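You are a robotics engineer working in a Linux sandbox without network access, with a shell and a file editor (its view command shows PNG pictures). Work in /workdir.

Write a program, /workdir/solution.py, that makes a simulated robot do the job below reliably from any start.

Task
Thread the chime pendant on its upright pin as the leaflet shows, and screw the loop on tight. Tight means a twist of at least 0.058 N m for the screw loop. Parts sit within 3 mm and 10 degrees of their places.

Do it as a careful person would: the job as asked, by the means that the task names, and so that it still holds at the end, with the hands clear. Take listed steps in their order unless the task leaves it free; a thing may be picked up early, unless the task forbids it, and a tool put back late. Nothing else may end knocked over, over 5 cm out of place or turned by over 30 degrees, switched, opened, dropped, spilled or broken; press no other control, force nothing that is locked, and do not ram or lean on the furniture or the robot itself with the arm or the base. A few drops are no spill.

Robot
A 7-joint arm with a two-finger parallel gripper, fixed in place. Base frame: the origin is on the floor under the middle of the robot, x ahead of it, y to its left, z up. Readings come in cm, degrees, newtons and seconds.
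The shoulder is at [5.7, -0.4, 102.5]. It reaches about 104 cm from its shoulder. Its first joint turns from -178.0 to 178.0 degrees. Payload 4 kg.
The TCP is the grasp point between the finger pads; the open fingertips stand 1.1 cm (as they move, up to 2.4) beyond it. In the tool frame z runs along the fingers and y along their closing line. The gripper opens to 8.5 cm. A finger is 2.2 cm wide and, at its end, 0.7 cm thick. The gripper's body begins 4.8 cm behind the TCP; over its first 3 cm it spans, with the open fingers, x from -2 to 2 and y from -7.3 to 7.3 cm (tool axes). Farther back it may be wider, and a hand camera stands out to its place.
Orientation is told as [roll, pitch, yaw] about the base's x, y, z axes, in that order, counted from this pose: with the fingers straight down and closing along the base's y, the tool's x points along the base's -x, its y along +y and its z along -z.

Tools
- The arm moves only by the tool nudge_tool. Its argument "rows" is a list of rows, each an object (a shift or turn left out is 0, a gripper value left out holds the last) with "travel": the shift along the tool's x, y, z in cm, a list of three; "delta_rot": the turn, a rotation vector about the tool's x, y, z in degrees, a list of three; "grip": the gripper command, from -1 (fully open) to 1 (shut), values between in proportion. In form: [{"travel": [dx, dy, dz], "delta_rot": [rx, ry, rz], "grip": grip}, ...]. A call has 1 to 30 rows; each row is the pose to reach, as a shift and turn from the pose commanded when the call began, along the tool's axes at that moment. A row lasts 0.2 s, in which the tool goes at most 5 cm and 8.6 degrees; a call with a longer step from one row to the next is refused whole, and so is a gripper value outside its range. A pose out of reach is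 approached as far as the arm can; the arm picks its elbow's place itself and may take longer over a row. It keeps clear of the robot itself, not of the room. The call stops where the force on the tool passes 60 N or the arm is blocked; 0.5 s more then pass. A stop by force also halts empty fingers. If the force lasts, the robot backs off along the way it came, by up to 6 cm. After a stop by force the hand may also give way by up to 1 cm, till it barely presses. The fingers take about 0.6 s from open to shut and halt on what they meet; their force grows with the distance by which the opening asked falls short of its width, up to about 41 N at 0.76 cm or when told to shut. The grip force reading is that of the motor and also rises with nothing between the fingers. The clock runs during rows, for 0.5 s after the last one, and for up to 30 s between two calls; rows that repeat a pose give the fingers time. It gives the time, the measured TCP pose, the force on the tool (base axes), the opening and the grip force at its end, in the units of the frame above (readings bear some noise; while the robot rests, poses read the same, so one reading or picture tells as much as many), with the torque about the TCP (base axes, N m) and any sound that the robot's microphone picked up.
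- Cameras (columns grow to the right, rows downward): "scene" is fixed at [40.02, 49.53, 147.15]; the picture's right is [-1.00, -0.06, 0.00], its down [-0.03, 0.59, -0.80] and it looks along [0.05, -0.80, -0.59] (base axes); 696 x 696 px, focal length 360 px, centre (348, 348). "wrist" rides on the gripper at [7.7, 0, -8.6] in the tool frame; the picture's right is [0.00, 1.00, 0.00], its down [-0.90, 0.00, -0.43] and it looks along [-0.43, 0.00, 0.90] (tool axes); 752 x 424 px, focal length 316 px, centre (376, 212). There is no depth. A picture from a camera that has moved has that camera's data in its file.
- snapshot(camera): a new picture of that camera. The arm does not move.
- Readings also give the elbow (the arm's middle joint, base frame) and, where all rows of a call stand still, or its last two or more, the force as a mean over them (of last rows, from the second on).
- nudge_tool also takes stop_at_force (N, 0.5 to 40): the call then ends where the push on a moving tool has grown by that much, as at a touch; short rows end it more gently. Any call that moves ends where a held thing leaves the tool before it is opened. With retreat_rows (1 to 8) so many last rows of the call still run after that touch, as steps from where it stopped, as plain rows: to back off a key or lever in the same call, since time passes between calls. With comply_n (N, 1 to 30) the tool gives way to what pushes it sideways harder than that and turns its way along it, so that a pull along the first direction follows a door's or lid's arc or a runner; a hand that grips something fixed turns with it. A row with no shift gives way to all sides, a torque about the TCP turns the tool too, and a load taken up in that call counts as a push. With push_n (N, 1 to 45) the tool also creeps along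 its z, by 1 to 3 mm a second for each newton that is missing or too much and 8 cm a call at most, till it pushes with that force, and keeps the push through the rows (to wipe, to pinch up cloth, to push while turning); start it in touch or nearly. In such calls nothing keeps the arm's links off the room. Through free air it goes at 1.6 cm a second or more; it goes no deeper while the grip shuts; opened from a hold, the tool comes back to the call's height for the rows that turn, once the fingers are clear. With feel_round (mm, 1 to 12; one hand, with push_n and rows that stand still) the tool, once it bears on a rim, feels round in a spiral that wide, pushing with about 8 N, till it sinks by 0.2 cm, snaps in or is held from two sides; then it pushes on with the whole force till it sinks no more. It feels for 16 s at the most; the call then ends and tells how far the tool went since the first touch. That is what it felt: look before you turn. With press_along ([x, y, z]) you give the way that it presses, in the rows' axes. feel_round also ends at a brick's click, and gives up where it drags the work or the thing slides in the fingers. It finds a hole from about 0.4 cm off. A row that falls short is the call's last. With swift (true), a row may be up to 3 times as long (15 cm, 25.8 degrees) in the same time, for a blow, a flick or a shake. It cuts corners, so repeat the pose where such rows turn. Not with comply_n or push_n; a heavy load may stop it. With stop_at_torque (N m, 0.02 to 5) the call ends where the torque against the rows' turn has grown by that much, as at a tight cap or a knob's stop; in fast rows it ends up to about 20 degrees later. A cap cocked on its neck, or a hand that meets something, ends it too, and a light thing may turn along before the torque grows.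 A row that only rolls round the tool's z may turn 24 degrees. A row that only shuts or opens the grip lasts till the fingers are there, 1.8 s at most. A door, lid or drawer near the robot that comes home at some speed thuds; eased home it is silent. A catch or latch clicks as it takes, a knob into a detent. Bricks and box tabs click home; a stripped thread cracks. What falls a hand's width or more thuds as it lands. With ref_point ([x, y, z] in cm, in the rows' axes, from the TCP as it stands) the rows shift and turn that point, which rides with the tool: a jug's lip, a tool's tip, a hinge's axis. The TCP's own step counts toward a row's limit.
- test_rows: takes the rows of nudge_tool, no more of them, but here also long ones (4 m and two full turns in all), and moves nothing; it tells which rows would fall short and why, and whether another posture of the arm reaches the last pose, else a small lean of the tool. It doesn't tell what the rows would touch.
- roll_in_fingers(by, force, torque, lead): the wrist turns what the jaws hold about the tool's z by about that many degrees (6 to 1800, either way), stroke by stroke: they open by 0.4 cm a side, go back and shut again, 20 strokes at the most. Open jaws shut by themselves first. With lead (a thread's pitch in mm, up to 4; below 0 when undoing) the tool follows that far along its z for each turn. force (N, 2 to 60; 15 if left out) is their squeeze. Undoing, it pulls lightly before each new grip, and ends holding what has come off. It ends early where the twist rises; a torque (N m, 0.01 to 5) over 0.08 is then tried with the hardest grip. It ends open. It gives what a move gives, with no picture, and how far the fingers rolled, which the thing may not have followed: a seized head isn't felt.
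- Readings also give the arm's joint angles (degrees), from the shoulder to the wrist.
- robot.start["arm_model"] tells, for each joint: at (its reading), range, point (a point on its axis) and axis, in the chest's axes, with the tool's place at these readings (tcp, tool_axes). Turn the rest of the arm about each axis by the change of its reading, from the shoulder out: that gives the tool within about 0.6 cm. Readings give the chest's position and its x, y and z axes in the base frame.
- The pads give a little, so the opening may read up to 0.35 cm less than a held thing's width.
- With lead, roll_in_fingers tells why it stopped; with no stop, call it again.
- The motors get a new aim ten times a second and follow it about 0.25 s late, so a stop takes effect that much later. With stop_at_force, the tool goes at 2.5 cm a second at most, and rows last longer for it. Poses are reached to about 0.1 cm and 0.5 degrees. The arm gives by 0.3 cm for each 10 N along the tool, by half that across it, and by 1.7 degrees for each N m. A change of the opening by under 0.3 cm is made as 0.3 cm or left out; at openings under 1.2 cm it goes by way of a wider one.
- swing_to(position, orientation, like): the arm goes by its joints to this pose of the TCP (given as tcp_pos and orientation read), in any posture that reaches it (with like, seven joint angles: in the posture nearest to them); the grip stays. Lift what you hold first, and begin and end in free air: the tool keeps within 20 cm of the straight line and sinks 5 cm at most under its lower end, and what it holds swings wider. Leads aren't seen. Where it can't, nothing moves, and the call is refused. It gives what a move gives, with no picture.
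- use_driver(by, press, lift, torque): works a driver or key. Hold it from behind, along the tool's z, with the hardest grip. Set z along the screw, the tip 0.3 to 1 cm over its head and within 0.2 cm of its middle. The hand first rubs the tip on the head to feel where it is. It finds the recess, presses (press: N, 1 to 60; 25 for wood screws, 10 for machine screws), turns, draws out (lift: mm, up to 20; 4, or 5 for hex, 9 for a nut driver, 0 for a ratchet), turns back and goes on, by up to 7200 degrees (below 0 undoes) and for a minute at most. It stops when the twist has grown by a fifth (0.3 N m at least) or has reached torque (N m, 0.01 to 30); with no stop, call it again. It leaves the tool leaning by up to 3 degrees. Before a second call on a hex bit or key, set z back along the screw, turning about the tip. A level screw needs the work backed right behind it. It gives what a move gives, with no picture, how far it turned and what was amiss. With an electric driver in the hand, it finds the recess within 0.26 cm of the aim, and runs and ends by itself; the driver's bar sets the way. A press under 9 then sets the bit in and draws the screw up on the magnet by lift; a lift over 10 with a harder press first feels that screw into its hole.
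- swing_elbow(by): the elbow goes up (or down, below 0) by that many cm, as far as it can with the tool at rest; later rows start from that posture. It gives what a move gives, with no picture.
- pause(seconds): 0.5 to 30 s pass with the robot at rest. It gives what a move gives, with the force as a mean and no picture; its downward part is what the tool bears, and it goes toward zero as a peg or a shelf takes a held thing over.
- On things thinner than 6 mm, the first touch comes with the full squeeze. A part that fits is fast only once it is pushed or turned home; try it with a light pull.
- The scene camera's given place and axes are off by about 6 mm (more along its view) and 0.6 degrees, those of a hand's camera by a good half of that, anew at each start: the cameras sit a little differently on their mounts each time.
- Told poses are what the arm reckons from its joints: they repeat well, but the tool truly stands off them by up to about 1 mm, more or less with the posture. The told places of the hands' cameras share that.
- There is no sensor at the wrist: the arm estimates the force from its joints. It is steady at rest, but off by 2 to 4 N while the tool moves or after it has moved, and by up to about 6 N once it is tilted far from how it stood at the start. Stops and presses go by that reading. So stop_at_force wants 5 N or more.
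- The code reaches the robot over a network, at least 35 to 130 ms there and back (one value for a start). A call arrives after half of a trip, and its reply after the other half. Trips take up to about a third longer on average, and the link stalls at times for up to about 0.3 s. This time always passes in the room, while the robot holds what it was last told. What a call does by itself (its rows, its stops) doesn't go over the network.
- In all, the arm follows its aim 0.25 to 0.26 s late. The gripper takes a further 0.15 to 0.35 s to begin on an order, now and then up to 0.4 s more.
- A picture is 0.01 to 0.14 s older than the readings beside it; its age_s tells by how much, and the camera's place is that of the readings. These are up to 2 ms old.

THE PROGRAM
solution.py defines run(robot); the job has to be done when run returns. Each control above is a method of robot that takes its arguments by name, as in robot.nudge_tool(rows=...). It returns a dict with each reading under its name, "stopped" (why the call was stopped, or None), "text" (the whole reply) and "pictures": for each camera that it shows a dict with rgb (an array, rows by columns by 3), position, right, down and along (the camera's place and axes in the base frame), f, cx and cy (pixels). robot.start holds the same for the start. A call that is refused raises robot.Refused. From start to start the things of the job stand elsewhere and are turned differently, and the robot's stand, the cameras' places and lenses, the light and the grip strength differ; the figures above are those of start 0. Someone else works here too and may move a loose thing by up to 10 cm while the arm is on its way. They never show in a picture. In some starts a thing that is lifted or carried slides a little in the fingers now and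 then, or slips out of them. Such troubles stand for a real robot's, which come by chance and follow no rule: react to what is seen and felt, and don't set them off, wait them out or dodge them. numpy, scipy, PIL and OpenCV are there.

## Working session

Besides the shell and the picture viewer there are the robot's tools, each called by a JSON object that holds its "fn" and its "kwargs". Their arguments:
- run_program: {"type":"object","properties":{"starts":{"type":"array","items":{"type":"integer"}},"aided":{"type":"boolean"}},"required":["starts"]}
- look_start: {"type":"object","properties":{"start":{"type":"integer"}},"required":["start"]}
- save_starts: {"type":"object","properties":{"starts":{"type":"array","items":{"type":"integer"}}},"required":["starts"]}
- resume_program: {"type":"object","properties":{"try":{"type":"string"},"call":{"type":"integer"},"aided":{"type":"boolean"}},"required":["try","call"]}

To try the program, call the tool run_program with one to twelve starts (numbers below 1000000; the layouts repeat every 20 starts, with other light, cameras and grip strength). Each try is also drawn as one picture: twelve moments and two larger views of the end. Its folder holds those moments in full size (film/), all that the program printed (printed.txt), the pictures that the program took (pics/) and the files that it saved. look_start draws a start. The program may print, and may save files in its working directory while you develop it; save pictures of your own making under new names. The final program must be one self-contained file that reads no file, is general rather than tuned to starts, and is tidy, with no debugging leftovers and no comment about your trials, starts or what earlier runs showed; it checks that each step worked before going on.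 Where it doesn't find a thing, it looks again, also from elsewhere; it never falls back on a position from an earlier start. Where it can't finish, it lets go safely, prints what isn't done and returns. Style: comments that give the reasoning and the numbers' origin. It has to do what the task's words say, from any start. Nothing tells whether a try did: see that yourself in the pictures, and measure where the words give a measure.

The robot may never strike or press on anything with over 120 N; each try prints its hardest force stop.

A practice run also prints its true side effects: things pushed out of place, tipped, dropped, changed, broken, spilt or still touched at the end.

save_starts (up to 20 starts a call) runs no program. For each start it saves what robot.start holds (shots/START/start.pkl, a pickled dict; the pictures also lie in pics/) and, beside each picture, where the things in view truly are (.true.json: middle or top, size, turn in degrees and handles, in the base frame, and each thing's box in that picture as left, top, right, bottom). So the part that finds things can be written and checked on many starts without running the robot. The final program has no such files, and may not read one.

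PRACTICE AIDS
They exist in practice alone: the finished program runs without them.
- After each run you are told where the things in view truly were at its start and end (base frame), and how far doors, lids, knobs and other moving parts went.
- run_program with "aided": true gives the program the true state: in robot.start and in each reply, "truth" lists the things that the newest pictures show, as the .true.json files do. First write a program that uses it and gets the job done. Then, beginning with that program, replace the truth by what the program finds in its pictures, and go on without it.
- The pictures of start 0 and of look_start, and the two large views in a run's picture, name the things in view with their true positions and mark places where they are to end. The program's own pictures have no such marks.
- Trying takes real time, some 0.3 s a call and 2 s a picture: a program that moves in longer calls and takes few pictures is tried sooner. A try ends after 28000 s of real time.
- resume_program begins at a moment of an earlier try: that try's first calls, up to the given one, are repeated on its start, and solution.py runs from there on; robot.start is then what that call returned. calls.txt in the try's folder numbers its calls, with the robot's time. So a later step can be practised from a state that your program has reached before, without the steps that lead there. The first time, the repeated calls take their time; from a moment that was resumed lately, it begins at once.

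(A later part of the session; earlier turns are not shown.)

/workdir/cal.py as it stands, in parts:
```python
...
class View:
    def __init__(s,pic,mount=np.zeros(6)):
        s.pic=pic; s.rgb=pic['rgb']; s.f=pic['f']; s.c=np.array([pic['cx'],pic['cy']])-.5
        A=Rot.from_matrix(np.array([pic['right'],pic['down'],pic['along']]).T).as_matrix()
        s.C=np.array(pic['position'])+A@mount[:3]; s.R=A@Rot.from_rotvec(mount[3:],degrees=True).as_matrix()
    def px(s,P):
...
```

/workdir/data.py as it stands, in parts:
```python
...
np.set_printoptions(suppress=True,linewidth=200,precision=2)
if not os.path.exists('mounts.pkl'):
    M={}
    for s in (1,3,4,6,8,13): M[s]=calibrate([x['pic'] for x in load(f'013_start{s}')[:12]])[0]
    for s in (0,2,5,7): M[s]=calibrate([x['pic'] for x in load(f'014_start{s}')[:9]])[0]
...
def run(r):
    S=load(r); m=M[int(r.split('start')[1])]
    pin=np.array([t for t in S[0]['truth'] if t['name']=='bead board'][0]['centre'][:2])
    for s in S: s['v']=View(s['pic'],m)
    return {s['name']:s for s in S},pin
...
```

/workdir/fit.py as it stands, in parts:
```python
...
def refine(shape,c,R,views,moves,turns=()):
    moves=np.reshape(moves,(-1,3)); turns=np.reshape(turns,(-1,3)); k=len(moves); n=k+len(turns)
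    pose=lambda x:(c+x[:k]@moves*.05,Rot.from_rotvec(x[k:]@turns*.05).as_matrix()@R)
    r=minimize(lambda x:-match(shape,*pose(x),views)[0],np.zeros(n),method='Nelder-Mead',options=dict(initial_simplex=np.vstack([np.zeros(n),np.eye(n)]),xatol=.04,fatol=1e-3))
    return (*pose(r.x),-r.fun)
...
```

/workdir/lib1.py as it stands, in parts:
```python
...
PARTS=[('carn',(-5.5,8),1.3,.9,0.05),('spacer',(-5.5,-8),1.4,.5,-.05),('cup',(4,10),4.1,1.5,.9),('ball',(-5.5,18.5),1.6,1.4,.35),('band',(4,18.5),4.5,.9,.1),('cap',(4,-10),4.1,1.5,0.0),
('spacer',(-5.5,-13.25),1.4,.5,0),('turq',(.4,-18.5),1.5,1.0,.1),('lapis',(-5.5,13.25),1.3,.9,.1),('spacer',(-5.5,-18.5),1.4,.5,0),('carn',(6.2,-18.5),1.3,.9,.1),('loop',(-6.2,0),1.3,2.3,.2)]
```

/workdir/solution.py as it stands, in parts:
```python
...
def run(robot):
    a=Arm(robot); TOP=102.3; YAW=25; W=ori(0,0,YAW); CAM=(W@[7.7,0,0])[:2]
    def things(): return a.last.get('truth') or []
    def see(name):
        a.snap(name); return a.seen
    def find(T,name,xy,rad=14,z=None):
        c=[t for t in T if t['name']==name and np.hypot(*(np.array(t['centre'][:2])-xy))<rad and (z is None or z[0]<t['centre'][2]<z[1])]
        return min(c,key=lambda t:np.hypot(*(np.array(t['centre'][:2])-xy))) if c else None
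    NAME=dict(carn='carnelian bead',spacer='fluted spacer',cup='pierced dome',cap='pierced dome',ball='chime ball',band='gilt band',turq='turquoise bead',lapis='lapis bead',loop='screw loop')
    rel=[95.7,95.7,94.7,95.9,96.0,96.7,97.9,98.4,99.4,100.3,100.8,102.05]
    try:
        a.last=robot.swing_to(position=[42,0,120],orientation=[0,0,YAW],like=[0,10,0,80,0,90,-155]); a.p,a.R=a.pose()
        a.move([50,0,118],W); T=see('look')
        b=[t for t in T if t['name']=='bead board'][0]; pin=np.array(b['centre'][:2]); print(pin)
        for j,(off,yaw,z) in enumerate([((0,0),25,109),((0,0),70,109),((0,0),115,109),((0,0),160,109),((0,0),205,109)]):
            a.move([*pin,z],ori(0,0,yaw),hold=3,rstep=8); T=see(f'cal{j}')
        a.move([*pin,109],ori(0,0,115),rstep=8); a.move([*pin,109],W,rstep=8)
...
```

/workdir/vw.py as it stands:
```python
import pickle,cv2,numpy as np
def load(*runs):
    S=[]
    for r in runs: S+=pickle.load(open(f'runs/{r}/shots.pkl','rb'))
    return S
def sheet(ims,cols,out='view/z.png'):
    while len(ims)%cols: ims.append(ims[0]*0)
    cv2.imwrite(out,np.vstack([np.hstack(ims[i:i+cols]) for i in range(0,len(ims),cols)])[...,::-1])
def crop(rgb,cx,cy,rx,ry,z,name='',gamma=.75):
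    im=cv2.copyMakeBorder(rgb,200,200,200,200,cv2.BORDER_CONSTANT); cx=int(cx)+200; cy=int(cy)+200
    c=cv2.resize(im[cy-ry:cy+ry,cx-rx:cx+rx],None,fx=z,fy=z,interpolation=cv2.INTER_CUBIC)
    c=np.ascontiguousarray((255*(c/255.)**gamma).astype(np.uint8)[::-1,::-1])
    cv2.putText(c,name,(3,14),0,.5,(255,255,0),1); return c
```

View /workdir/view/z.png

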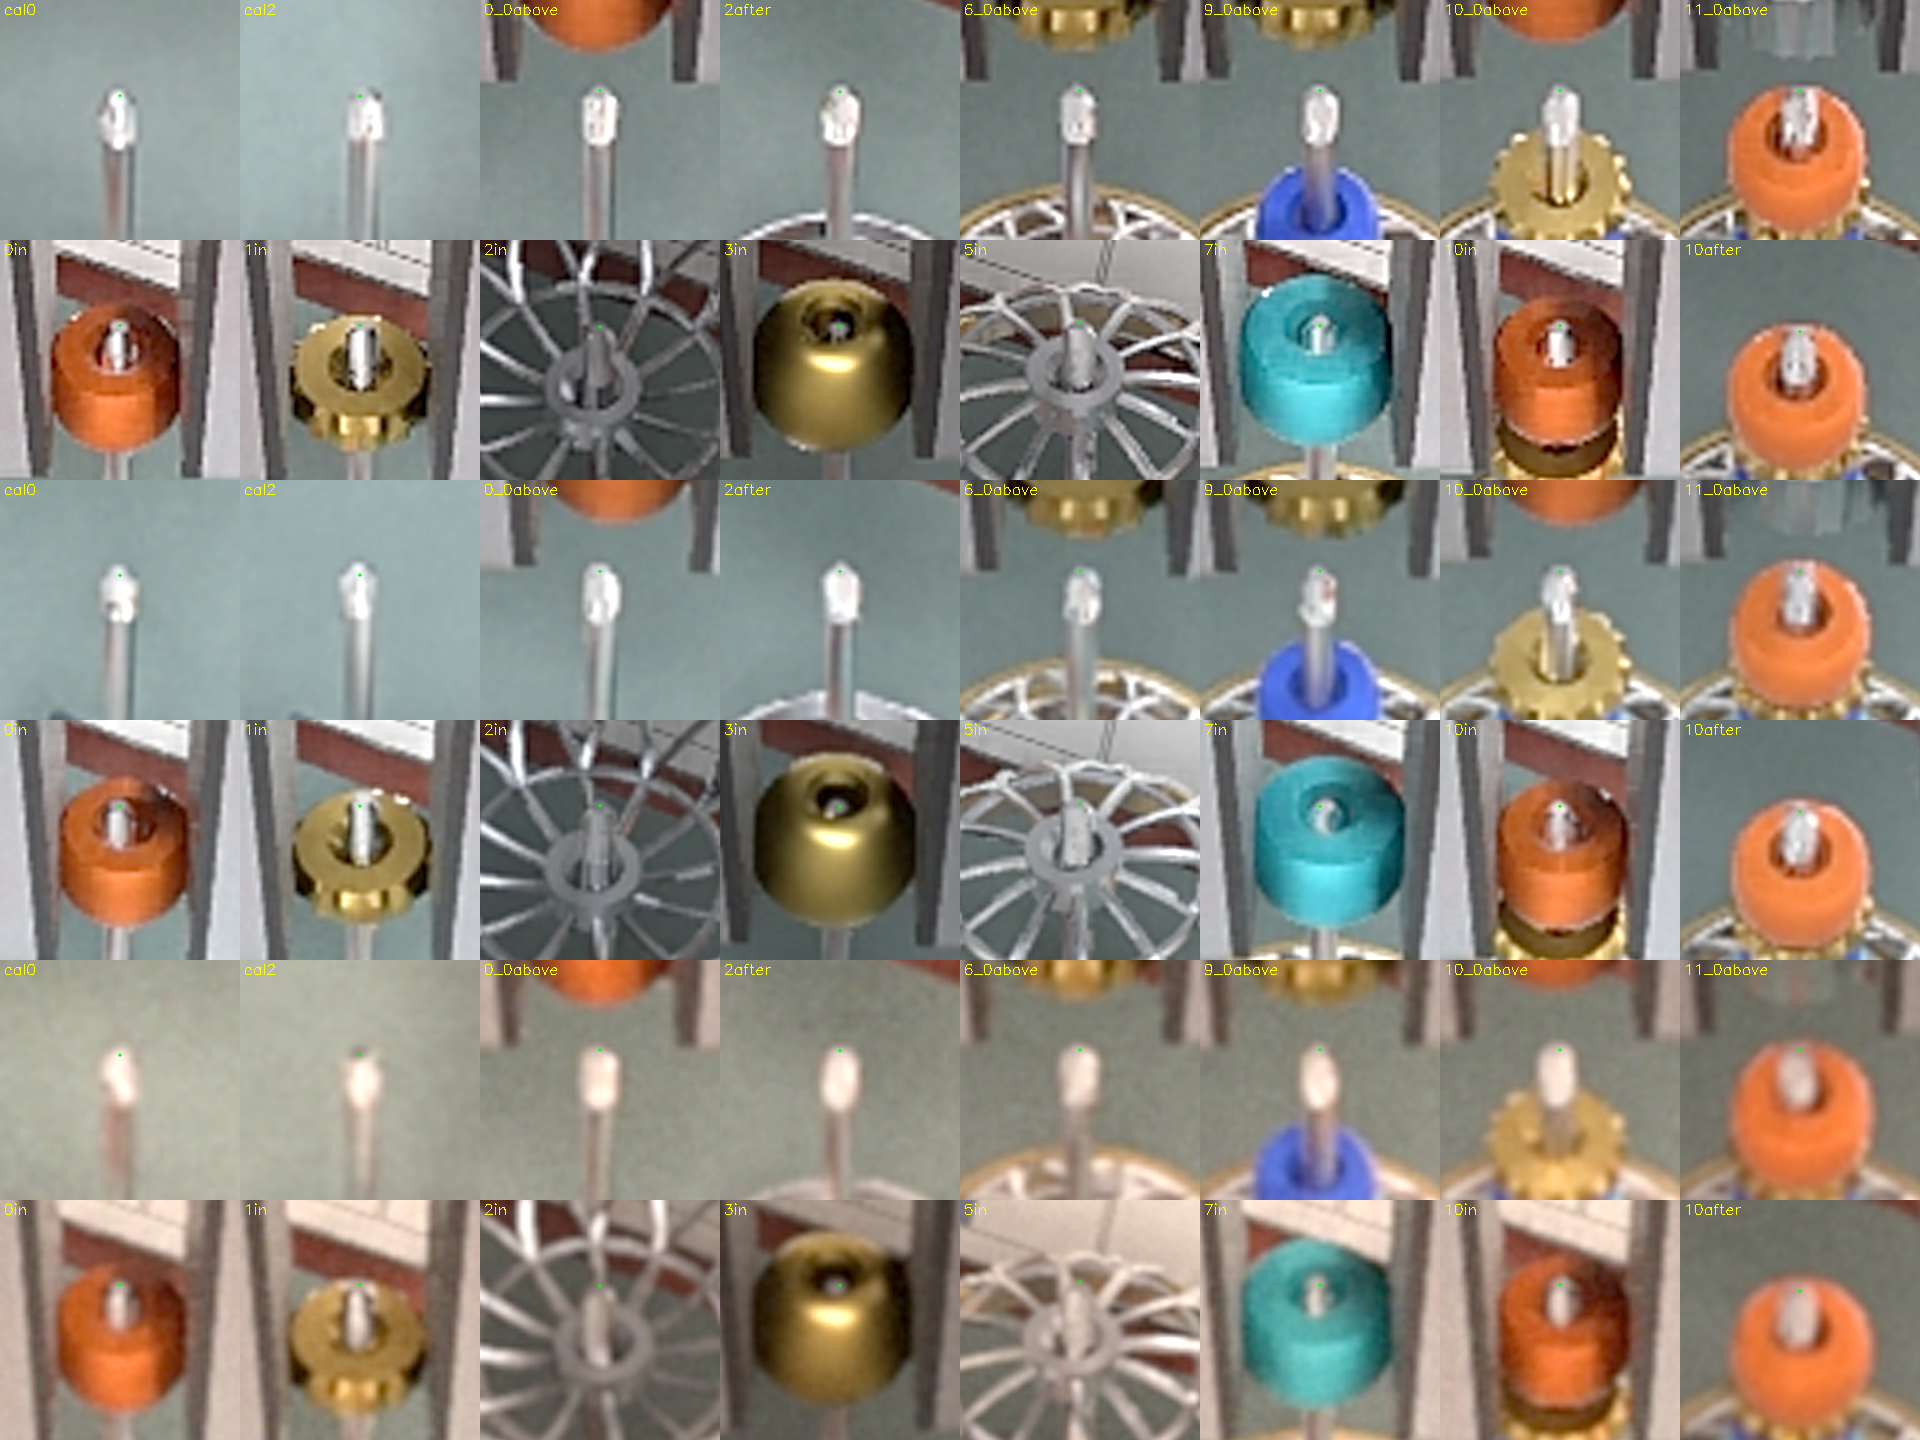

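```bash
cd /workdir && cat > p1_vision.py <<'E'
"""Thread the chime pendant on its upright pin and screw the loop on tight.

The hand camera does all the finding. It is first calibrated from a few views of
the bead board. Each part is then found by fitting its outline to the pictures,
gripped from above, aimed at the pin's tip as both appear in one picture, slid
down the pin, and checked in its place. A part that slides in the fingers is set
down and gripped anew; one that falls is looked for, and stood up if it lies.

Lengths are in cm and angles in degrees, in the base frame unless said otherwise.
"""
import itertools
from dataclasses import dataclass, replace

import cv2
import numpy as np
from scipy.optimize import least_squares, minimize
from scipy.sparse import coo_matrix
from scipy.sparse.csgraph import connected_components
from scipy.spatial.transform import Rotation

X, Y, Z = np.eye(3)


class Failure(Exception):
    """The job can't go on; the text says why."""


def length(v):
    return np.linalg.norm(v, axis=-1)


def unit(v):
    return v / length(v)[..., None]


def apart(a, b):
    """Distance between points as seen from above."""
    return length(np.asarray(a)[..., :2] - np.asarray(b)[..., :2])


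def at_height(point, z):
    return np.array([point[0], point[1], z])


def turn(axis, angle):
    return Rotation.from_rotvec(np.multiply(axis, angle), degrees=True).as_matrix()


def angle_between(a, b):
    return np.degrees(np.arccos(np.clip(a @ b, -1, 1)))


def lattice(*spans):
    """All sums of steps along some directions; a span is (direction, reach, step)."""
    lines = [np.arange(-round(reach / step), round(reach / step) + 1)[:, None] * step * np.asarray(way)
             for way, reach, step in spans]
    return np.array([sum(steps) for steps in itertools.product(*lines)])


# ------------------------------------------------------------------ the kit

def circle(radius, height, n=36):
    t = np.arange(n) * 2 * np.pi / n
    return np.c_[radius * np.cos(t), radius * np.sin(t), np.full(n, height)]


def barrel(*profile):
    """Points of a turned body that is alike at both ends, from (radius, height) pairs."""
    return np.vstack([circle(r, side * h) for r, h in profile for side in (1, -1)])


@dataclass(frozen=True, eq=False)
class Kind:
    """A kind of part. Its own frame has the origin in its middle and z along its hole.

    The outlines were measured in calibrated close-up pictures of the parts.
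    """
    name: str
    width: float
    height: float
    hue: float            # degrees on the colour wheel; None for silver
    tint: tuple           # weights of R, G and B under which it stands out from the felt
    body: np.ndarray      # points whose hull is its silhouette; None for open work
    rings: tuple          # circular edges seen from above: (style, radius, height, weight)
    toe: float = 0.1      # how far above its foot the fingertips take it
    mouth: float = 0.0    # how far above its foot the hole begins
    under: tuple = None   # its rings as seen from below, where those differ


def bead(name, radius, half, hue, tint):
    body = barrel((radius - 0.12, half), (radius - 0.035, half / 2), (radius - 0.015, 0))
    return Kind(name, 2 * radius, 2 * half, hue, tint, body, (('hole', 0.195, half - 0.11, 0.25),))


GOLD, SILVER = (0.5, 0.5, -1), (0, 0, 1)
CARNELIAN = bead('carnelian bead', 0.65, 0.45, 17, (1, -0.5, -0.5))
LAPIS = bead('lapis bead', 0.65, 0.45, 228, (-0.5, -0.5, 1))
TURQUOISE = bead('turquoise bead', 0.75, 0.5, 176, (-1, 0.5, 0.5))
SPACER = Kind('fluted spacer', 1.4, 0.5, 43, (0.5, 0.5, -0.8),
              np.vstack([circle(0.62, 0.25), circle(0.53, -0.19)]), (('hole', 0.23, 0.11, 0.25),), toe=0.0)
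BALL = Kind('chime ball', 1.6, 1.4, 43, GOLD, barrel((0.41, 0.7), (0.56, 0.53), (0.7, 0.28), (0.76, 0)),
            (('hole', 0.195, 0.57, 0.25),), toe=0.35)
BAND = Kind('gilt band', 4.5, 0.9, 43, GOLD, barrel((2.27, 0.44)), (('hole', 1.84, 0.03, 0.75),))
# Cup and cap are the same pierced dome, hollow side up and down: rim, middle ring and hub.
# The fingers take it by its rim, which is 0.5 tall.
HOLLOW = (('wire', 1.99, 0.70, 1.0), ('wire', 1.26, -0.42, 0.5),
          ('disc', 0.455, -0.37, 0.2), ('hole', 0.27, -0.37, 0.1))
DOMED = (('wire', 2.0, -0.24, 1.0), ('wire', 1.26, 0.43, 0.5),
         ('disc', 0.455, 0.71, 0.2), ('hole', 0.22, 0.71, 0.1))
CUP = Kind('pierced dome (cup)', 4.1, 1.5, None, SILVER, None, HOLLOW, toe=0.9, under=DOMED)
CAP = Kind('pierced dome (cap)', 4.1, 1.5, None, SILVER, None, DOMED, toe=0.1, mouth=1.15, under=HOLLOW)
# The loop's barrel mirrors the felt, so only its shoulder and its eye show.
EYE = np.vstack([circle(0.6, side)[:, [0, 2, 1]] + [0, 0, 0.55] for side in (0.05, -0.05)])
LOOP = Kind('screw loop', 1.3, 2.3, None, SILVER, np.vstack([circle(0.6, -0.42), EYE]), (), toe=0.2)
# The bright thread at the pin's end, with the origin at its point.
PIN_TIP = Kind('pin', 0.3, 0.0, None, SILVER,
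               np.vstack([circle(0.06, 0), circle(0.14, -0.2), circle(0.14, -0.65)]), ())

# Heights above the board's felt.
POST_TOP, BLOCK_TOP, PIN_TOP = 1.0, 2.0, 11.4
BOARD_SIZE = (17, 46)

# The leaflet's steps: the part, the height of its foot on the pin, and how far above that it is
# let go. The fingers don't fit into the cup or the band, hence the larger gaps of ball and cap.
LEAFLET = [(CARNELIAN, 2.3, 0.1), (SPACER, 3.2, 0.1), (CUP, 3.7, 0.15), (BALL, 4.1, 0.9),
           (BAND, 4.8, 0.2), (CAP, 5.4, 0.3), (SPACER, 6.9, 0.15), (TURQUOISE, 7.4, 0.15),
           (LAPIS, 8.4, 0.15), (SPACER, 9.3, 0.15), (CARNELIAN, 9.8, 0.15), (LOOP, 10.7, 0.0)]


@dataclass(eq=False)
class Part:
    kind: Kind
    centre: np.ndarray
    rot: np.ndarray
    score: float = 0.0

    @property
    def tilt(self):
        return angle_between(self.rot[:, 2], Z)

    def point(self, height):
        """The point of its axis so far above its foot."""
        return self.centre + self.rot[:, 2] * (height - self.kind.height / 2)


# ------------------------------------------------------------------ pictures

FINGER_ROW = 250    # picture rows from here on may show the fingers


class View:
    """A hand camera picture and where it was taken.

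    mount corrects the told place: a shift and a turn in the camera's own axes. drift is the
    constant by which the camera's told place and the told TCP disagree; balance the colour gains.
    """

    def __init__(self, picture, mount=np.zeros(6), drift=np.zeros(3), balance=np.ones(3)):
        axes = Rotation.from_matrix(np.array([picture[k] for k in ('right', 'down', 'along')]).T).as_matrix()
        self.eye = np.array(picture['position']) - drift + axes @ mount[:3]
        self.rot = axes @ turn(mount[3:], 1)
        self.f = picture['f']
        self.middle = np.array([picture['cx'], picture['cy']]) - 0.5    # pixel centres
        self.raw, self.balance, self.fields = picture['rgb'], balance, {}

    @property
    def rgb(self):
        return (self.raw * self.balance).astype(np.float32)

    def pixel(self, points):
        q = (points - self.eye) @ self.rot
        return q[..., :2] / np.maximum(q[..., 2:], 0.1) * self.f + self.middle

    def ray(self, pixels):
        return unit(np.c_[(pixels - self.middle) / self.f, np.ones(len(pixels))] @ self.rot.T)

    def shows(self, points, margin=2):
        """Whether points lie in the part of the picture that the fingers never cover."""
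        uv = self.pixel(points)
        return ((uv > margin) & (uv < np.array([self.raw.shape[1], FINGER_ROW]) - margin)).all(-1)

    def plan(self, image, points):
        """An image of this view laid onto a grid of points; NaN where they aren't shown."""
        uv = self.pixel(points).astype(np.float32)
        return np.where(self.shows(points), cv2.remap(image, uv, None, cv2.INTER_LINEAR), np.nan)

    def edges(self, tint, pixels):
        """The gradient of a tint at some pixels, scaled so that any clear edge gives about 1."""
        if tint not in self.fields:
            grey = cv2.GaussianBlur(self.rgb @ np.float32(tint), (0, 0), 0.6)
            slope = np.dstack([cv2.Scharr(grey, -1, 1, 0), cv2.Scharr(grey, -1, 0, 1)])
            power = (slope ** 2).sum(2)
            grain = 9 * np.median(power)    # three times the usual slope is still noise
            self.fields[tint] = slope / np.sqrt(cv2.GaussianBlur(power, (0, 0), 2.5) + grain)[..., None]
        return cv2.remap(self.fields[tint], pixels.astype(np.float32), None, cv2.INTER_LINEAR)

    def carried(self, part, to):
        """Where a part that stays put in the hand is when the view `to` is taken."""
        change = to.rot @ self.rot.T
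        return replace(part, centre=to.eye + change @ (part.centre - self.eye), rot=change @ part.rot)


def calibrate(pictures):
    """The camera's mounting error: the one under which all rays to each feature meet."""
    sift = cv2.SIFT_create(1200, contrastThreshold=0.012, enable_precise_upscale=True)
    found = [sift.detectAndCompute(cv2.cvtColor(p['rgb'], cv2.COLOR_RGB2GRAY), None) for p in pictures]
    pixels = [np.array([k.pt for k in keys]) for keys, _ in found]
    first = np.cumsum([0] + [len(p) for p in pixels])
    views = [View(p) for p in pictures]
    links = []
    for i, j in itertools.combinations(range(len(views)), 2):
        pairs = np.array([(a.queryIdx, a.trainIdx)
                          for a, b in cv2.BFMatcher().knnMatch(found[i][1], found[j][1], k=2)
                          if a.distance < 0.75 * b.distance], int).reshape(-1, 2)
        a, b = pixels[i][pairs[:, 0]], pixels[j][pairs[:, 1]]
        across = np.cross(views[i].ray(a), views[j].ray(b))
        near = np.abs(across @ (views[i].eye - views[j].eye)) < 2 * length(across)
        links.append((pairs + first[[i, j]])[near & (length(a - b) > 4)])    # the fingers stand still
    links = np.vstack(links)
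    graph = coo_matrix((np.ones(len(links)), links.T), shape=(first[-1], first[-1]))
    track = connected_components(graph, directed=False)[1]
    camera, pixels = np.repeat(np.arange(len(views)), np.diff(first)), np.vstack(pixels)

    def misses(mount, use):
        """By how many pixels each ray misses the point that is nearest to all of its track."""
        views = [View(p, mount) for p in pictures]
        rays = np.vstack([v.ray(pixels[use & (camera == i)]) for i, v in enumerate(views)])
        eyes = np.array([v.eye for v in views])[camera[use]]
        index = np.unique(track[use], return_inverse=True)[1]
        square = np.eye(3) - rays[:, :, None] * rays[:, None]
        a, b = np.zeros((index.max() + 1, 3, 3)), np.zeros((index.max() + 1, 3, 1))
        np.add.at(a, index, square)
        np.add.at(b, index, square @ eyes[:, :, None])
        points = np.linalg.solve(a + 1e-9 * np.eye(3), b)[index, :, 0]
        return (unit(points - eyes) - rays) * views[0].f

    mount, long = np.zeros(6), np.bincount(track)[track] >= 3
    for limit in (25, 4, 1.5, 1):    # pixels; false matches drop out as the fit closes in
        use = long & ~np.isin(track, track[long][length(misses(mount, long)) > limit])
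        if use.sum() < 150:
            raise Failure('the hand camera could not be calibrated')
        # The error is told to be some 0.4 cm and 0.4 degrees, which serves as a weak prior.
        mount = least_squares(lambda m: np.r_[misses(m, use).ravel(), m / 0.4], mount,
                              loss='soft_l1', f_scale=limit / 4).x
    return mount


# ------------------------------------------------------------------ fitting outlines

def outward(curve):
    """Outward normals of a closed curve of pixels."""
    ahead = np.roll(curve, -1, 0) - np.roll(curve, 1, 0)
    normals = np.c_[ahead[:, 1], -ahead[:, 0]] / (length(ahead)[:, None] + 1e-9)
    return normals * np.sign(((curve - curve.mean(0)) * normals).sum())


def outline(part, view):
    """Pixels on the part's edges, and the weighted directions in which its tint falls off there."""
    kind, rot, rings = part.kind, part.rot, part.kind.rings
    sight = view.eye - part.centre
    facing = unit(sight) @ rot[:, 2]
    if facing < 0 and rings:
        rot, rings = rot * [1, -1, -1], kind.under or rings
    pixels, normals = [], []
    if kind.body is not None:
        hull = cv2.convexHull(view.pixel(part.centre + kind.body @ rot.T).astype(np.float32))[:, 0]
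        hull = np.vstack([hull, hull[:1]]).astype(float)
        run = np.r_[0, np.cumsum(length(np.diff(hull, axis=0)))]
        steps = np.arange(48) / 48 * run[-1]
        curve = np.c_[np.interp(steps, run, hull[:, 0]), np.interp(steps, run, hull[:, 1])]
        pixels.append(curve)
        normals.append(outward(curve) / len(curve))
    for style, radius, height, weight in rings:
        curve = view.pixel(part.centre + circle(radius, height, 48 if radius > 1 else 16) @ rot.T)
        out = outward(curve)
        if style == 'wire':    # two edges; with the blur they lie 0.08 to either side
            half = 0.082 * view.f / length(sight)
            pixels += [curve + half * out, curve - half * out]
            normals += [out * weight / len(curve) / 2, -out * weight / len(curve) / 2]
        else:    # seen edge-on, a ring closes up
            pixels.append(curve)
            normals.append(out * (weight if style == 'disc' else -weight) * min(1, 2 * abs(facing)) / len(curve))
    return np.vstack(pixels), np.vstack(normals)


def agreement(part, views, shifts=np.zeros((1, 3))):
    """How well the pictures' edges follow the part's outline, for each small shift of it."""
    total = 0
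    for view in views:
        pixels, normals = outline(part, view)
        moved = view.pixel(part.centre + shifts) - view.pixel(part.centre)
        total = total - (view.edges(part.kind.tint, pixels + moved[:, None]) * normals).sum((1, 2))
    return total / len(views)


def best_shift(part, views, shifts):
    scores = agreement(part, views, shifts)
    return replace(part, centre=part.centre + shifts[scores.argmax()], score=scores.max())


def polish(part, views, ways, axes=()):
    """The best pose nearby, shifting along `ways` and turning about `axes` only."""
    ways, axes = np.reshape(ways, (-1, 3)), np.reshape(axes, (-1, 3))
    count = len(ways) + len(axes)

    def posed(x):    # one unit moves the outline by about a pixel
        return replace(part, centre=part.centre + 0.05 * x[:len(ways)] @ ways,
                       rot=turn(x[len(ways):] @ axes, 6 / part.kind.width) @ part.rot)

    best = minimize(lambda x: -agreement(posed(x), views)[0], np.zeros(count), method='Nelder-Mead',
                    options=dict(initial_simplex=np.vstack([np.zeros(count), np.eye(count)]),
                                 xatol=0.05, fatol=1e-3))
    return replace(posed(best.x), score=-best.fun)


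def fit(part, views, ways, reach, axes=()):
    """Search within `reach` along some directions, then polish."""
    step = 0.06 if len(ways) < 3 else 0.1
    return polish(best_shift(part, views, lattice(*[(way, reach, step) for way in ways])), views, ways, axes)


# ------------------------------------------------------------------ finding things

def grid(centre, half, step):
    """A level square grid of points."""
    line = np.arange(-half, half + step / 2, step)
    return centre + line[:, None, None] * X + line[None, :, None] * Y


def blend(plans):
    """The mean of several views' plans; 0 where none shows the place."""
    return np.nansum(plans, 0) / np.maximum(np.isfinite(plans).sum(0), 1)


@dataclass
class Board:
    centre: np.ndarray    # on the felt
    yaw: float            # of its short axis, which points away from the robot
    balance: np.ndarray   # colour gains that give the felt its daylight colour

    @property
    def z(self):
        return self.centre[2]

    def local(self, points):
        return (points - self.centre) @ turn(Z, self.yaw)

    def margin(self, points):
        """How far points lie inside the board's edge."""
        return (np.array(BOARD_SIZE) / 2 - np.abs(self.local(points)[..., :2])).min(-1)


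def find_board(views, around):
    """The green felt of the bead board, or None if it isn't wholly in view."""
    smooth = [cv2.blur(v.raw.astype(np.float32), (7, 7)) + 1 for v in views]
    green = [s[..., 1] / np.sqrt(s[..., 0] * s[..., 2]) for s in smooth]
    # The felt is the greenest large area, by 6 % or more over anything grey in the same light.
    level = np.percentile([g[:FINGER_ROW] for g in green], 96) - 0.04
    felt = [np.float32(np.abs(g - level - 0.04) < 0.04) for g in green]

    def overlap(z):    # only at the true height do the views agree on where the felt lies
        plans = np.array([v.plan(f, grid(at_height(around, z), 45, 0.6)) for v, f in zip(views, felt)])
        share = blend(plans)[np.isfinite(plans).sum(0) > 1]
        return (share ** 2).sum() / (share.sum() + 1)

    z = max(np.arange(around[2] - 15, around[2] + 15, 1.0), key=overlap)
    z = max(np.arange(z - 1, z + 1, 0.1), key=overlap)
    points = grid(at_height(around, z), 45, 0.3)
    mask = blend([v.plan(f, points) for v, f in zip(views, felt)]) > 0.5
    mask = cv2.morphologyEx(np.uint8(mask), cv2.MORPH_OPEN, np.ones((3, 3)))
    count, labels, stats, _ = cv2.connectedComponentsWithStats(mask)
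    if count < 2:
        return None
    largest = labels == 1 + stats[1:, cv2.CC_STAT_AREA].argmax()
    middle, size, yaw = cv2.minAreaRect(np.float32(points[largest][:, :2]))
    if np.abs(np.sort(size) - BOARD_SIZE).max() > 3:
        return None
    yaw = (yaw + (90 if size[0] > size[1] else 0) + 90) % 180 - 90
    colour = np.median(np.vstack([s[f > 0] for s, f in zip(smooth, felt)]), axis=0)
    return Board(np.array([*middle, z]), yaw, np.array([0.91, 1.02, 0.98]) * colour.mean() / colour)


def showing(views, point, radius):
    return [v for v in views if v.shows(point, radius * v.f / length(v.eye - point))]


def find_pin(views, board):
    """The pin's tip, found over the darkest patch of the board, which is its black block."""
    points = grid(board.centre + BLOCK_TOP * Z, 26, 0.2)
    light = blend([v.plan(v.rgb.mean(2) / v.rgb[:FINGER_ROW].mean(), points) for v in views])
    light = np.where(board.margin(points) > 2, cv2.blur(light, (19, 19)), np.inf)
    guess = at_height(points.reshape(-1, 3)[light.argmin()], board.z + PIN_TOP)
    views = sorted(showing(views, guess, 0), key=lambda v: length(v.eye - guess))[:5]
    return fit(Part(PIN_TIP, guess, np.eye(3)), views, (X, Y, Z), 0.8) if len(views) > 1 else None


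def colour_spots(kind, views, board, count):
    """The places on and around the board that show most of a kind's colour."""
    step = 0.2
    points = grid(board.centre + (POST_TOP + kind.height) / 2 * Z, 32, step)
    plans = []
    for view in views:
        rgb = view.rgb
        hue, saturation, value = cv2.split(cv2.cvtColor(rgb, cv2.COLOR_RGB2HSV))
        ground = cv2.medianBlur(view.raw[..., 1], 61) + np.float32(5)
        if kind.hue is None:
            colour = np.clip(rgb.min(2) / ground - 1.05, 0, 0.5) * (saturation < 0.25)
        else:
            off = (hue - kind.hue + 180) % 360 - 180
            colour = np.exp(-(off / (11 if kind.hue < 90 else 25)) ** 2) * np.clip(saturation - 0.2, 0, 0.3)
            colour *= np.minimum(value / ground, 1.5)
        plans.append(view.plan(np.float32(colour), points))
    cells = int(kind.width / step) | 1
    disc = cv2.getStructuringElement(cv2.MORPH_ELLIPSE, (cells, cells))
    amount = cv2.filter2D(cv2.GaussianBlur(blend(plans), (0, 0), 1.5), -1, disc / disc.sum())
    # The leaflet stands close behind the board, so little room is searched on that side.
    amount *= (board.margin(points) > -7) & (board.local(points)[..., 0] < BOARD_SIZE[0] / 2 + 1)
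    peaks = (amount == cv2.dilate(amount, disc)) & (amount > 0.01)
    return points[peaks][np.argsort(-amount[peaks])[:count]]


def stances(kind, fallen):
    """The ways in which a part may stand, or also lie once it has fallen."""
    tilts = [0] + ([180] if kind.under else [])
    if fallen:
        tilts += [15, 30, 50, 150, 165] if kind.under else [15, 30] if kind is BAND else [45, 90]
    spins = range(0, 180, 30) if kind is LOOP else [0]
    return [turn(Z, way) @ turn(Y, tilt) @ turn(Z, spin) for tilt in tilts
            for way in (range(0, 360, 30) if tilt % 180 else [0]) for spin in spins]


def examine(kind, views, spot, fallen):
    """The best fit of a kind of part near a spot, in any stance."""
    views = sorted(showing(views, spot, kind.width / 2), key=lambda v: length(v.eye - spot))[:5]
    if len(views) < 2:
        return Part(kind, spot, np.eye(3))
    shifts = lattice((X, 0.6, 0.12), (Y, 0.6, 0.12), (Z, 1.6 if fallen else 0.8, 0.2))
    tries = sorted((best_shift(Part(kind, spot, rot), views, shifts) for rot in stances(kind, fallen)),
                   key=lambda p: -p.score)[:3]
    axes = ([X, Y] if fallen else []) + ([Z] if kind is LOOP else [])
    part = max((polish(p, views, (X, Y, Z), axes) for p in tries), key=lambda p: p.score)
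    if part.tilt > 90 and kind.under is None and kind is not LOOP:    # both ends are alike
        part.rot = part.rot * [1, -1, -1]
    return part


def find_parts(kind, views, board, taken, fallen=False):
    """All fits of a kind away from the things in `taken`, the best first."""
    found = [examine(kind, views, spot, fallen) for spot in colour_spots(kind, views, board, 12)
             if all(apart(spot, centre) > radius for centre, radius in taken)]
    return sorted(found, key=lambda p: -p.score)
E
cat > t1.py <<'E'
from p1_vision import *
from vw import load
from lib1 import PARTS
import pickle,time,sys
np.set_printoptions(suppress=True,linewidth=200,precision=2)
M=pickle.load(open('mounts.pkl','rb'))
for s in map(int,sys.argv[1:]):
    S=load(f'013_start{s}')[:12]; pin=np.array([t for t in S[0]['truth'] if t['name']=='bead board'][0]['centre'][:2])
    t=time.time(); b=find_board([View(x['pic']) for x in S],np.array([52,0,90.])); print(s,pin,b,time.time()-t)
    m=calibrate([x['pic'] for x in S]); V=[View(x['pic'],m) for x in S]; b=find_board(V,b.centre); print(b)
    V=[View(x['pic'],m,balance=b.balance) for x in S]
    p=find_pin(V,b); print('pin',p.centre,round(p.score,2))
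    for kind in (CUP,CAP,BAND,BALL,SPACER,CARNELIAN,LAPIS,TURQUOISE,LOOP):
        t=time.time(); F=find_parts(kind,V,b,[(p.centre,2.5)])
        hs=[]
        for f in F[:1]:
            v=V[1]; u=np.round(v.pixel(f.centre+[-.3*f.kind.width*(1.5 if kind is BAND else 1),0,0])).astype(int); hs=cv2.cvtColor(v.rgb[u[1]-1:u[1]+2,u[0]-1:u[0]+2].mean((0,1),keepdims=True),cv2.COLOR_RGB2HSV)[0,0]
        print(kind.name[-14:],hs,' '.join(f"{(f.centre-[*pin,91.9+kind.height/2]).round(1).tolist()}{'v' if f.tilt>90 else ''}{f.score:.2f}".replace(', ',',') for f in F[:6]),len(F),round(time.time()-t,1))
E
python t1.py 8 3 4
```

```text
8 [50.5 -5. ] Board(centre=array([50.95, -5.1 , 92.  ]), yaw=0.0, balance=array([0.87, 0.98, 1.07])) 1.3298163414001465
Board(centre=array([50.5, -5.1, 91.4]), yaw=0.0, balance=array([0.87, 0.98, 1.07]))
pin [ 50.59  -5.07 102.23] 1.23
ced dome (cup) [271.24   0.01 129.69] [4.1,-10.1,-0.0]v1.56 [4.1,9.9,-0.0]0.97 [5.8,20.6,-0.8]v0.16 [9.7,-15.5,-0.2]v0.16 [-6.4,-21.0,-1.3]v0.14 [10.2,-6.7,0.5]0.14 11 2.6
ced dome (cap) [271.24   0.01 129.69] [4.1,-10.1,-0.0]1.56 [4.1,9.9,-0.0]v0.97 [5.8,20.6,-0.8]0.16 [9.7,-15.5,-0.2]0.16 [-6.4,-21.0,-1.3]0.14 [10.2,-6.7,0.5]v0.14 11 2.4
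gilt band [37.71  0.62 74.36] [4.1,18.5,-0.1]2.11 [-5.6,17.4,-1.0]0.17 [-5.2,-8.2,-0.3]0.04 [-4.9,-12.6,-0.7]0.03 [-5.2,-19.2,-0.3]0.03 5 0.8
chime ball [40.82  0.69 92.  ] [-5.4,18.5,-0.1]1.44 [-5.5,-18.6,-0.6]1.20 [-5.4,-8.1,-0.8]1.07 [-5.4,-13.5,-1.2]0.76 [2.1,-10.1,-1.0]0.75 [2.2,18.5,-1.0]0.75 7 0.8
fluted spacer [ 40.93   0.55 164.62] [-5.5,-18.6,-0.0]1.66 [-5.5,-8.1,-0.0]1.38 [-5.4,18.5,0.7]1.20 [-5.4,-13.4,-0.4]1.18 [2.0,18.4,-0.3]0.72 [2.1,-10.0,-0.4]0.68 7 0.8
carnelian bead [ 16.81   0.69 174.8 ] [-5.4,7.9,0.0]1.70 [-11.8,20.4,-2.3]0.65 [5.1,23.6,-1.0]0.54 [-11.6,31.4,-1.5]0.54 [10.6,-27.6,-3.0]0.52 [-11.6,28.8,-1.9]0.50 12 1.1
lapis bead [230.15   0.74 130.76] [-5.4,13.2,0.0]1.68 [0.4,-18.7,0.1]1.48 2 0.5
turquoise bead [184.14   0.66 141.89] [0.5,-18.6,-0.0]1.66 1 0.4
screw loop [216.04   0.06 169.49] [-6.2,-0.0,-0.3]0.89 [10.7,-16.4,-0.8]0.73 [-7.9,22.7,-2.8]0.67 [8.4,22.5,-2.8]0.65 [10.8,-12.3,-2.5]0.63 [4.5,11.3,-0.5]0.56 11 2.5
3 [65.5  5. ] Board(centre=array([64.75,  5.7 , 91.8 ]), yaw=0.0, balance=array([0.96, 0.98, 0.97])) 1.1946618556976318
Board(centre=array([65.45,  4.85, 91.7 ]), yaw=0.397879958152771, balance=array([0.96, 0.98, 0.97]))
pin [ 65.51   5.01 102.18] 1.13
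ced dome (cup) [ 31.48   0.07 145.98] [4.0,-10.0,-0.0]v1.66 [4.0,10.0,-0.0]1.10 [10.2,-16.1,1.0]0.16 [9.6,18.1,-0.9]v0.12 [9.4,-7.1,0.5]v0.12 [-13.7,-8.7,-0.1]0.10 11 1.7
ced dome (cap) [ 31.48   0.07 145.98] [4.0,-10.0,-0.0]1.66 [4.0,10.0,-0.0]v1.10 [10.2,-16.1,1.0]v0.16 [9.6,18.1,-0.9]0.12 [9.4,-7.1,0.5]0.12 [-13.7,-8.7,-0.1]v0.10 11 1.6
gilt band [160.21   0.11 100.28] [-5.9,-12.3,1.7]0.07 [-6.1,-18.0,1.1]0.04 [-5.3,-8.1,-0.5]0.01 [4.2,18.7,0.3]0.00 [-5.4,18.3,0.3]0.00 5 0.5
chime ball [42.06  0.67 93.75] [-5.5,18.5,0.1]1.54 [-5.5,-18.5,-0.7]1.30 [-5.6,-13.2,-0.5]0.98 [-5.4,-8.2,-1.7]0.92 [2.1,18.6,-1.0]0.82 [-15.1,-12.3,0.2]0.24 7 0.6
fluted spacer [ 41.18   0.52 168.06] [-5.5,-18.5,0.0]1.77 [-5.5,-8.0,-0.0]1.77 [-5.5,-13.2,0.0]1.64 [-5.5,18.5,0.9]1.06 [2.0,18.6,-0.4]0.79 [2.0,-10.0,-0.7]0.66 8 0.7
carnelian bead [ 16.49   0.67 184.2 ] [-5.5,8.0,0.1]1.73 [6.2,-18.5,0.0]1.66 [3.5,-26.7,0.1]0.36 [-3.6,27.1,0.3]0.00 [0.4,23.1,0.3]0.00 [4.6,22.9,0.3]0.00 12 0.4
lapis bead [229.52   0.73 134.83] [-5.5,13.2,0.0]1.71 [0.4,-18.5,0.2]1.53 2 0.4
turquoise bead [183.83   0.66 163.89] [0.4,-18.5,0.1]1.66 1 0.3
screw loop [ 40.6    0.54 178.68] [-5.5,-8.0,-0.3]1.38 [-5.5,-13.2,-0.3]0.99 [-6.2,-0.0,0.0]0.81 [10.4,-15.5,-1.8]0.77 [3.1,-10.0,0.2]0.52 [9.8,-11.4,0.6]0.47 11 1.7
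4 [50.5  5. ] Board(centre=array([50.2 ,  4.65, 91.5 ]), yaw=0.0, balance=array([1.03, 0.97, 0.92])) 1.1336660385131836
Board(centre=array([50.5,  4.8, 90.9]), yaw=0.0, balance=array([1.03, 0.97, 0.92]))Traceback (most recent call last):
  File "/workdir/t1.py", line 12, in <module>
    p=find_pin(V,b); print('pin',p.centre,round(p.score,2))
                                 ^^^^^^^^
AttributeError: 'NoneType' object has no attribute 'centre'
```

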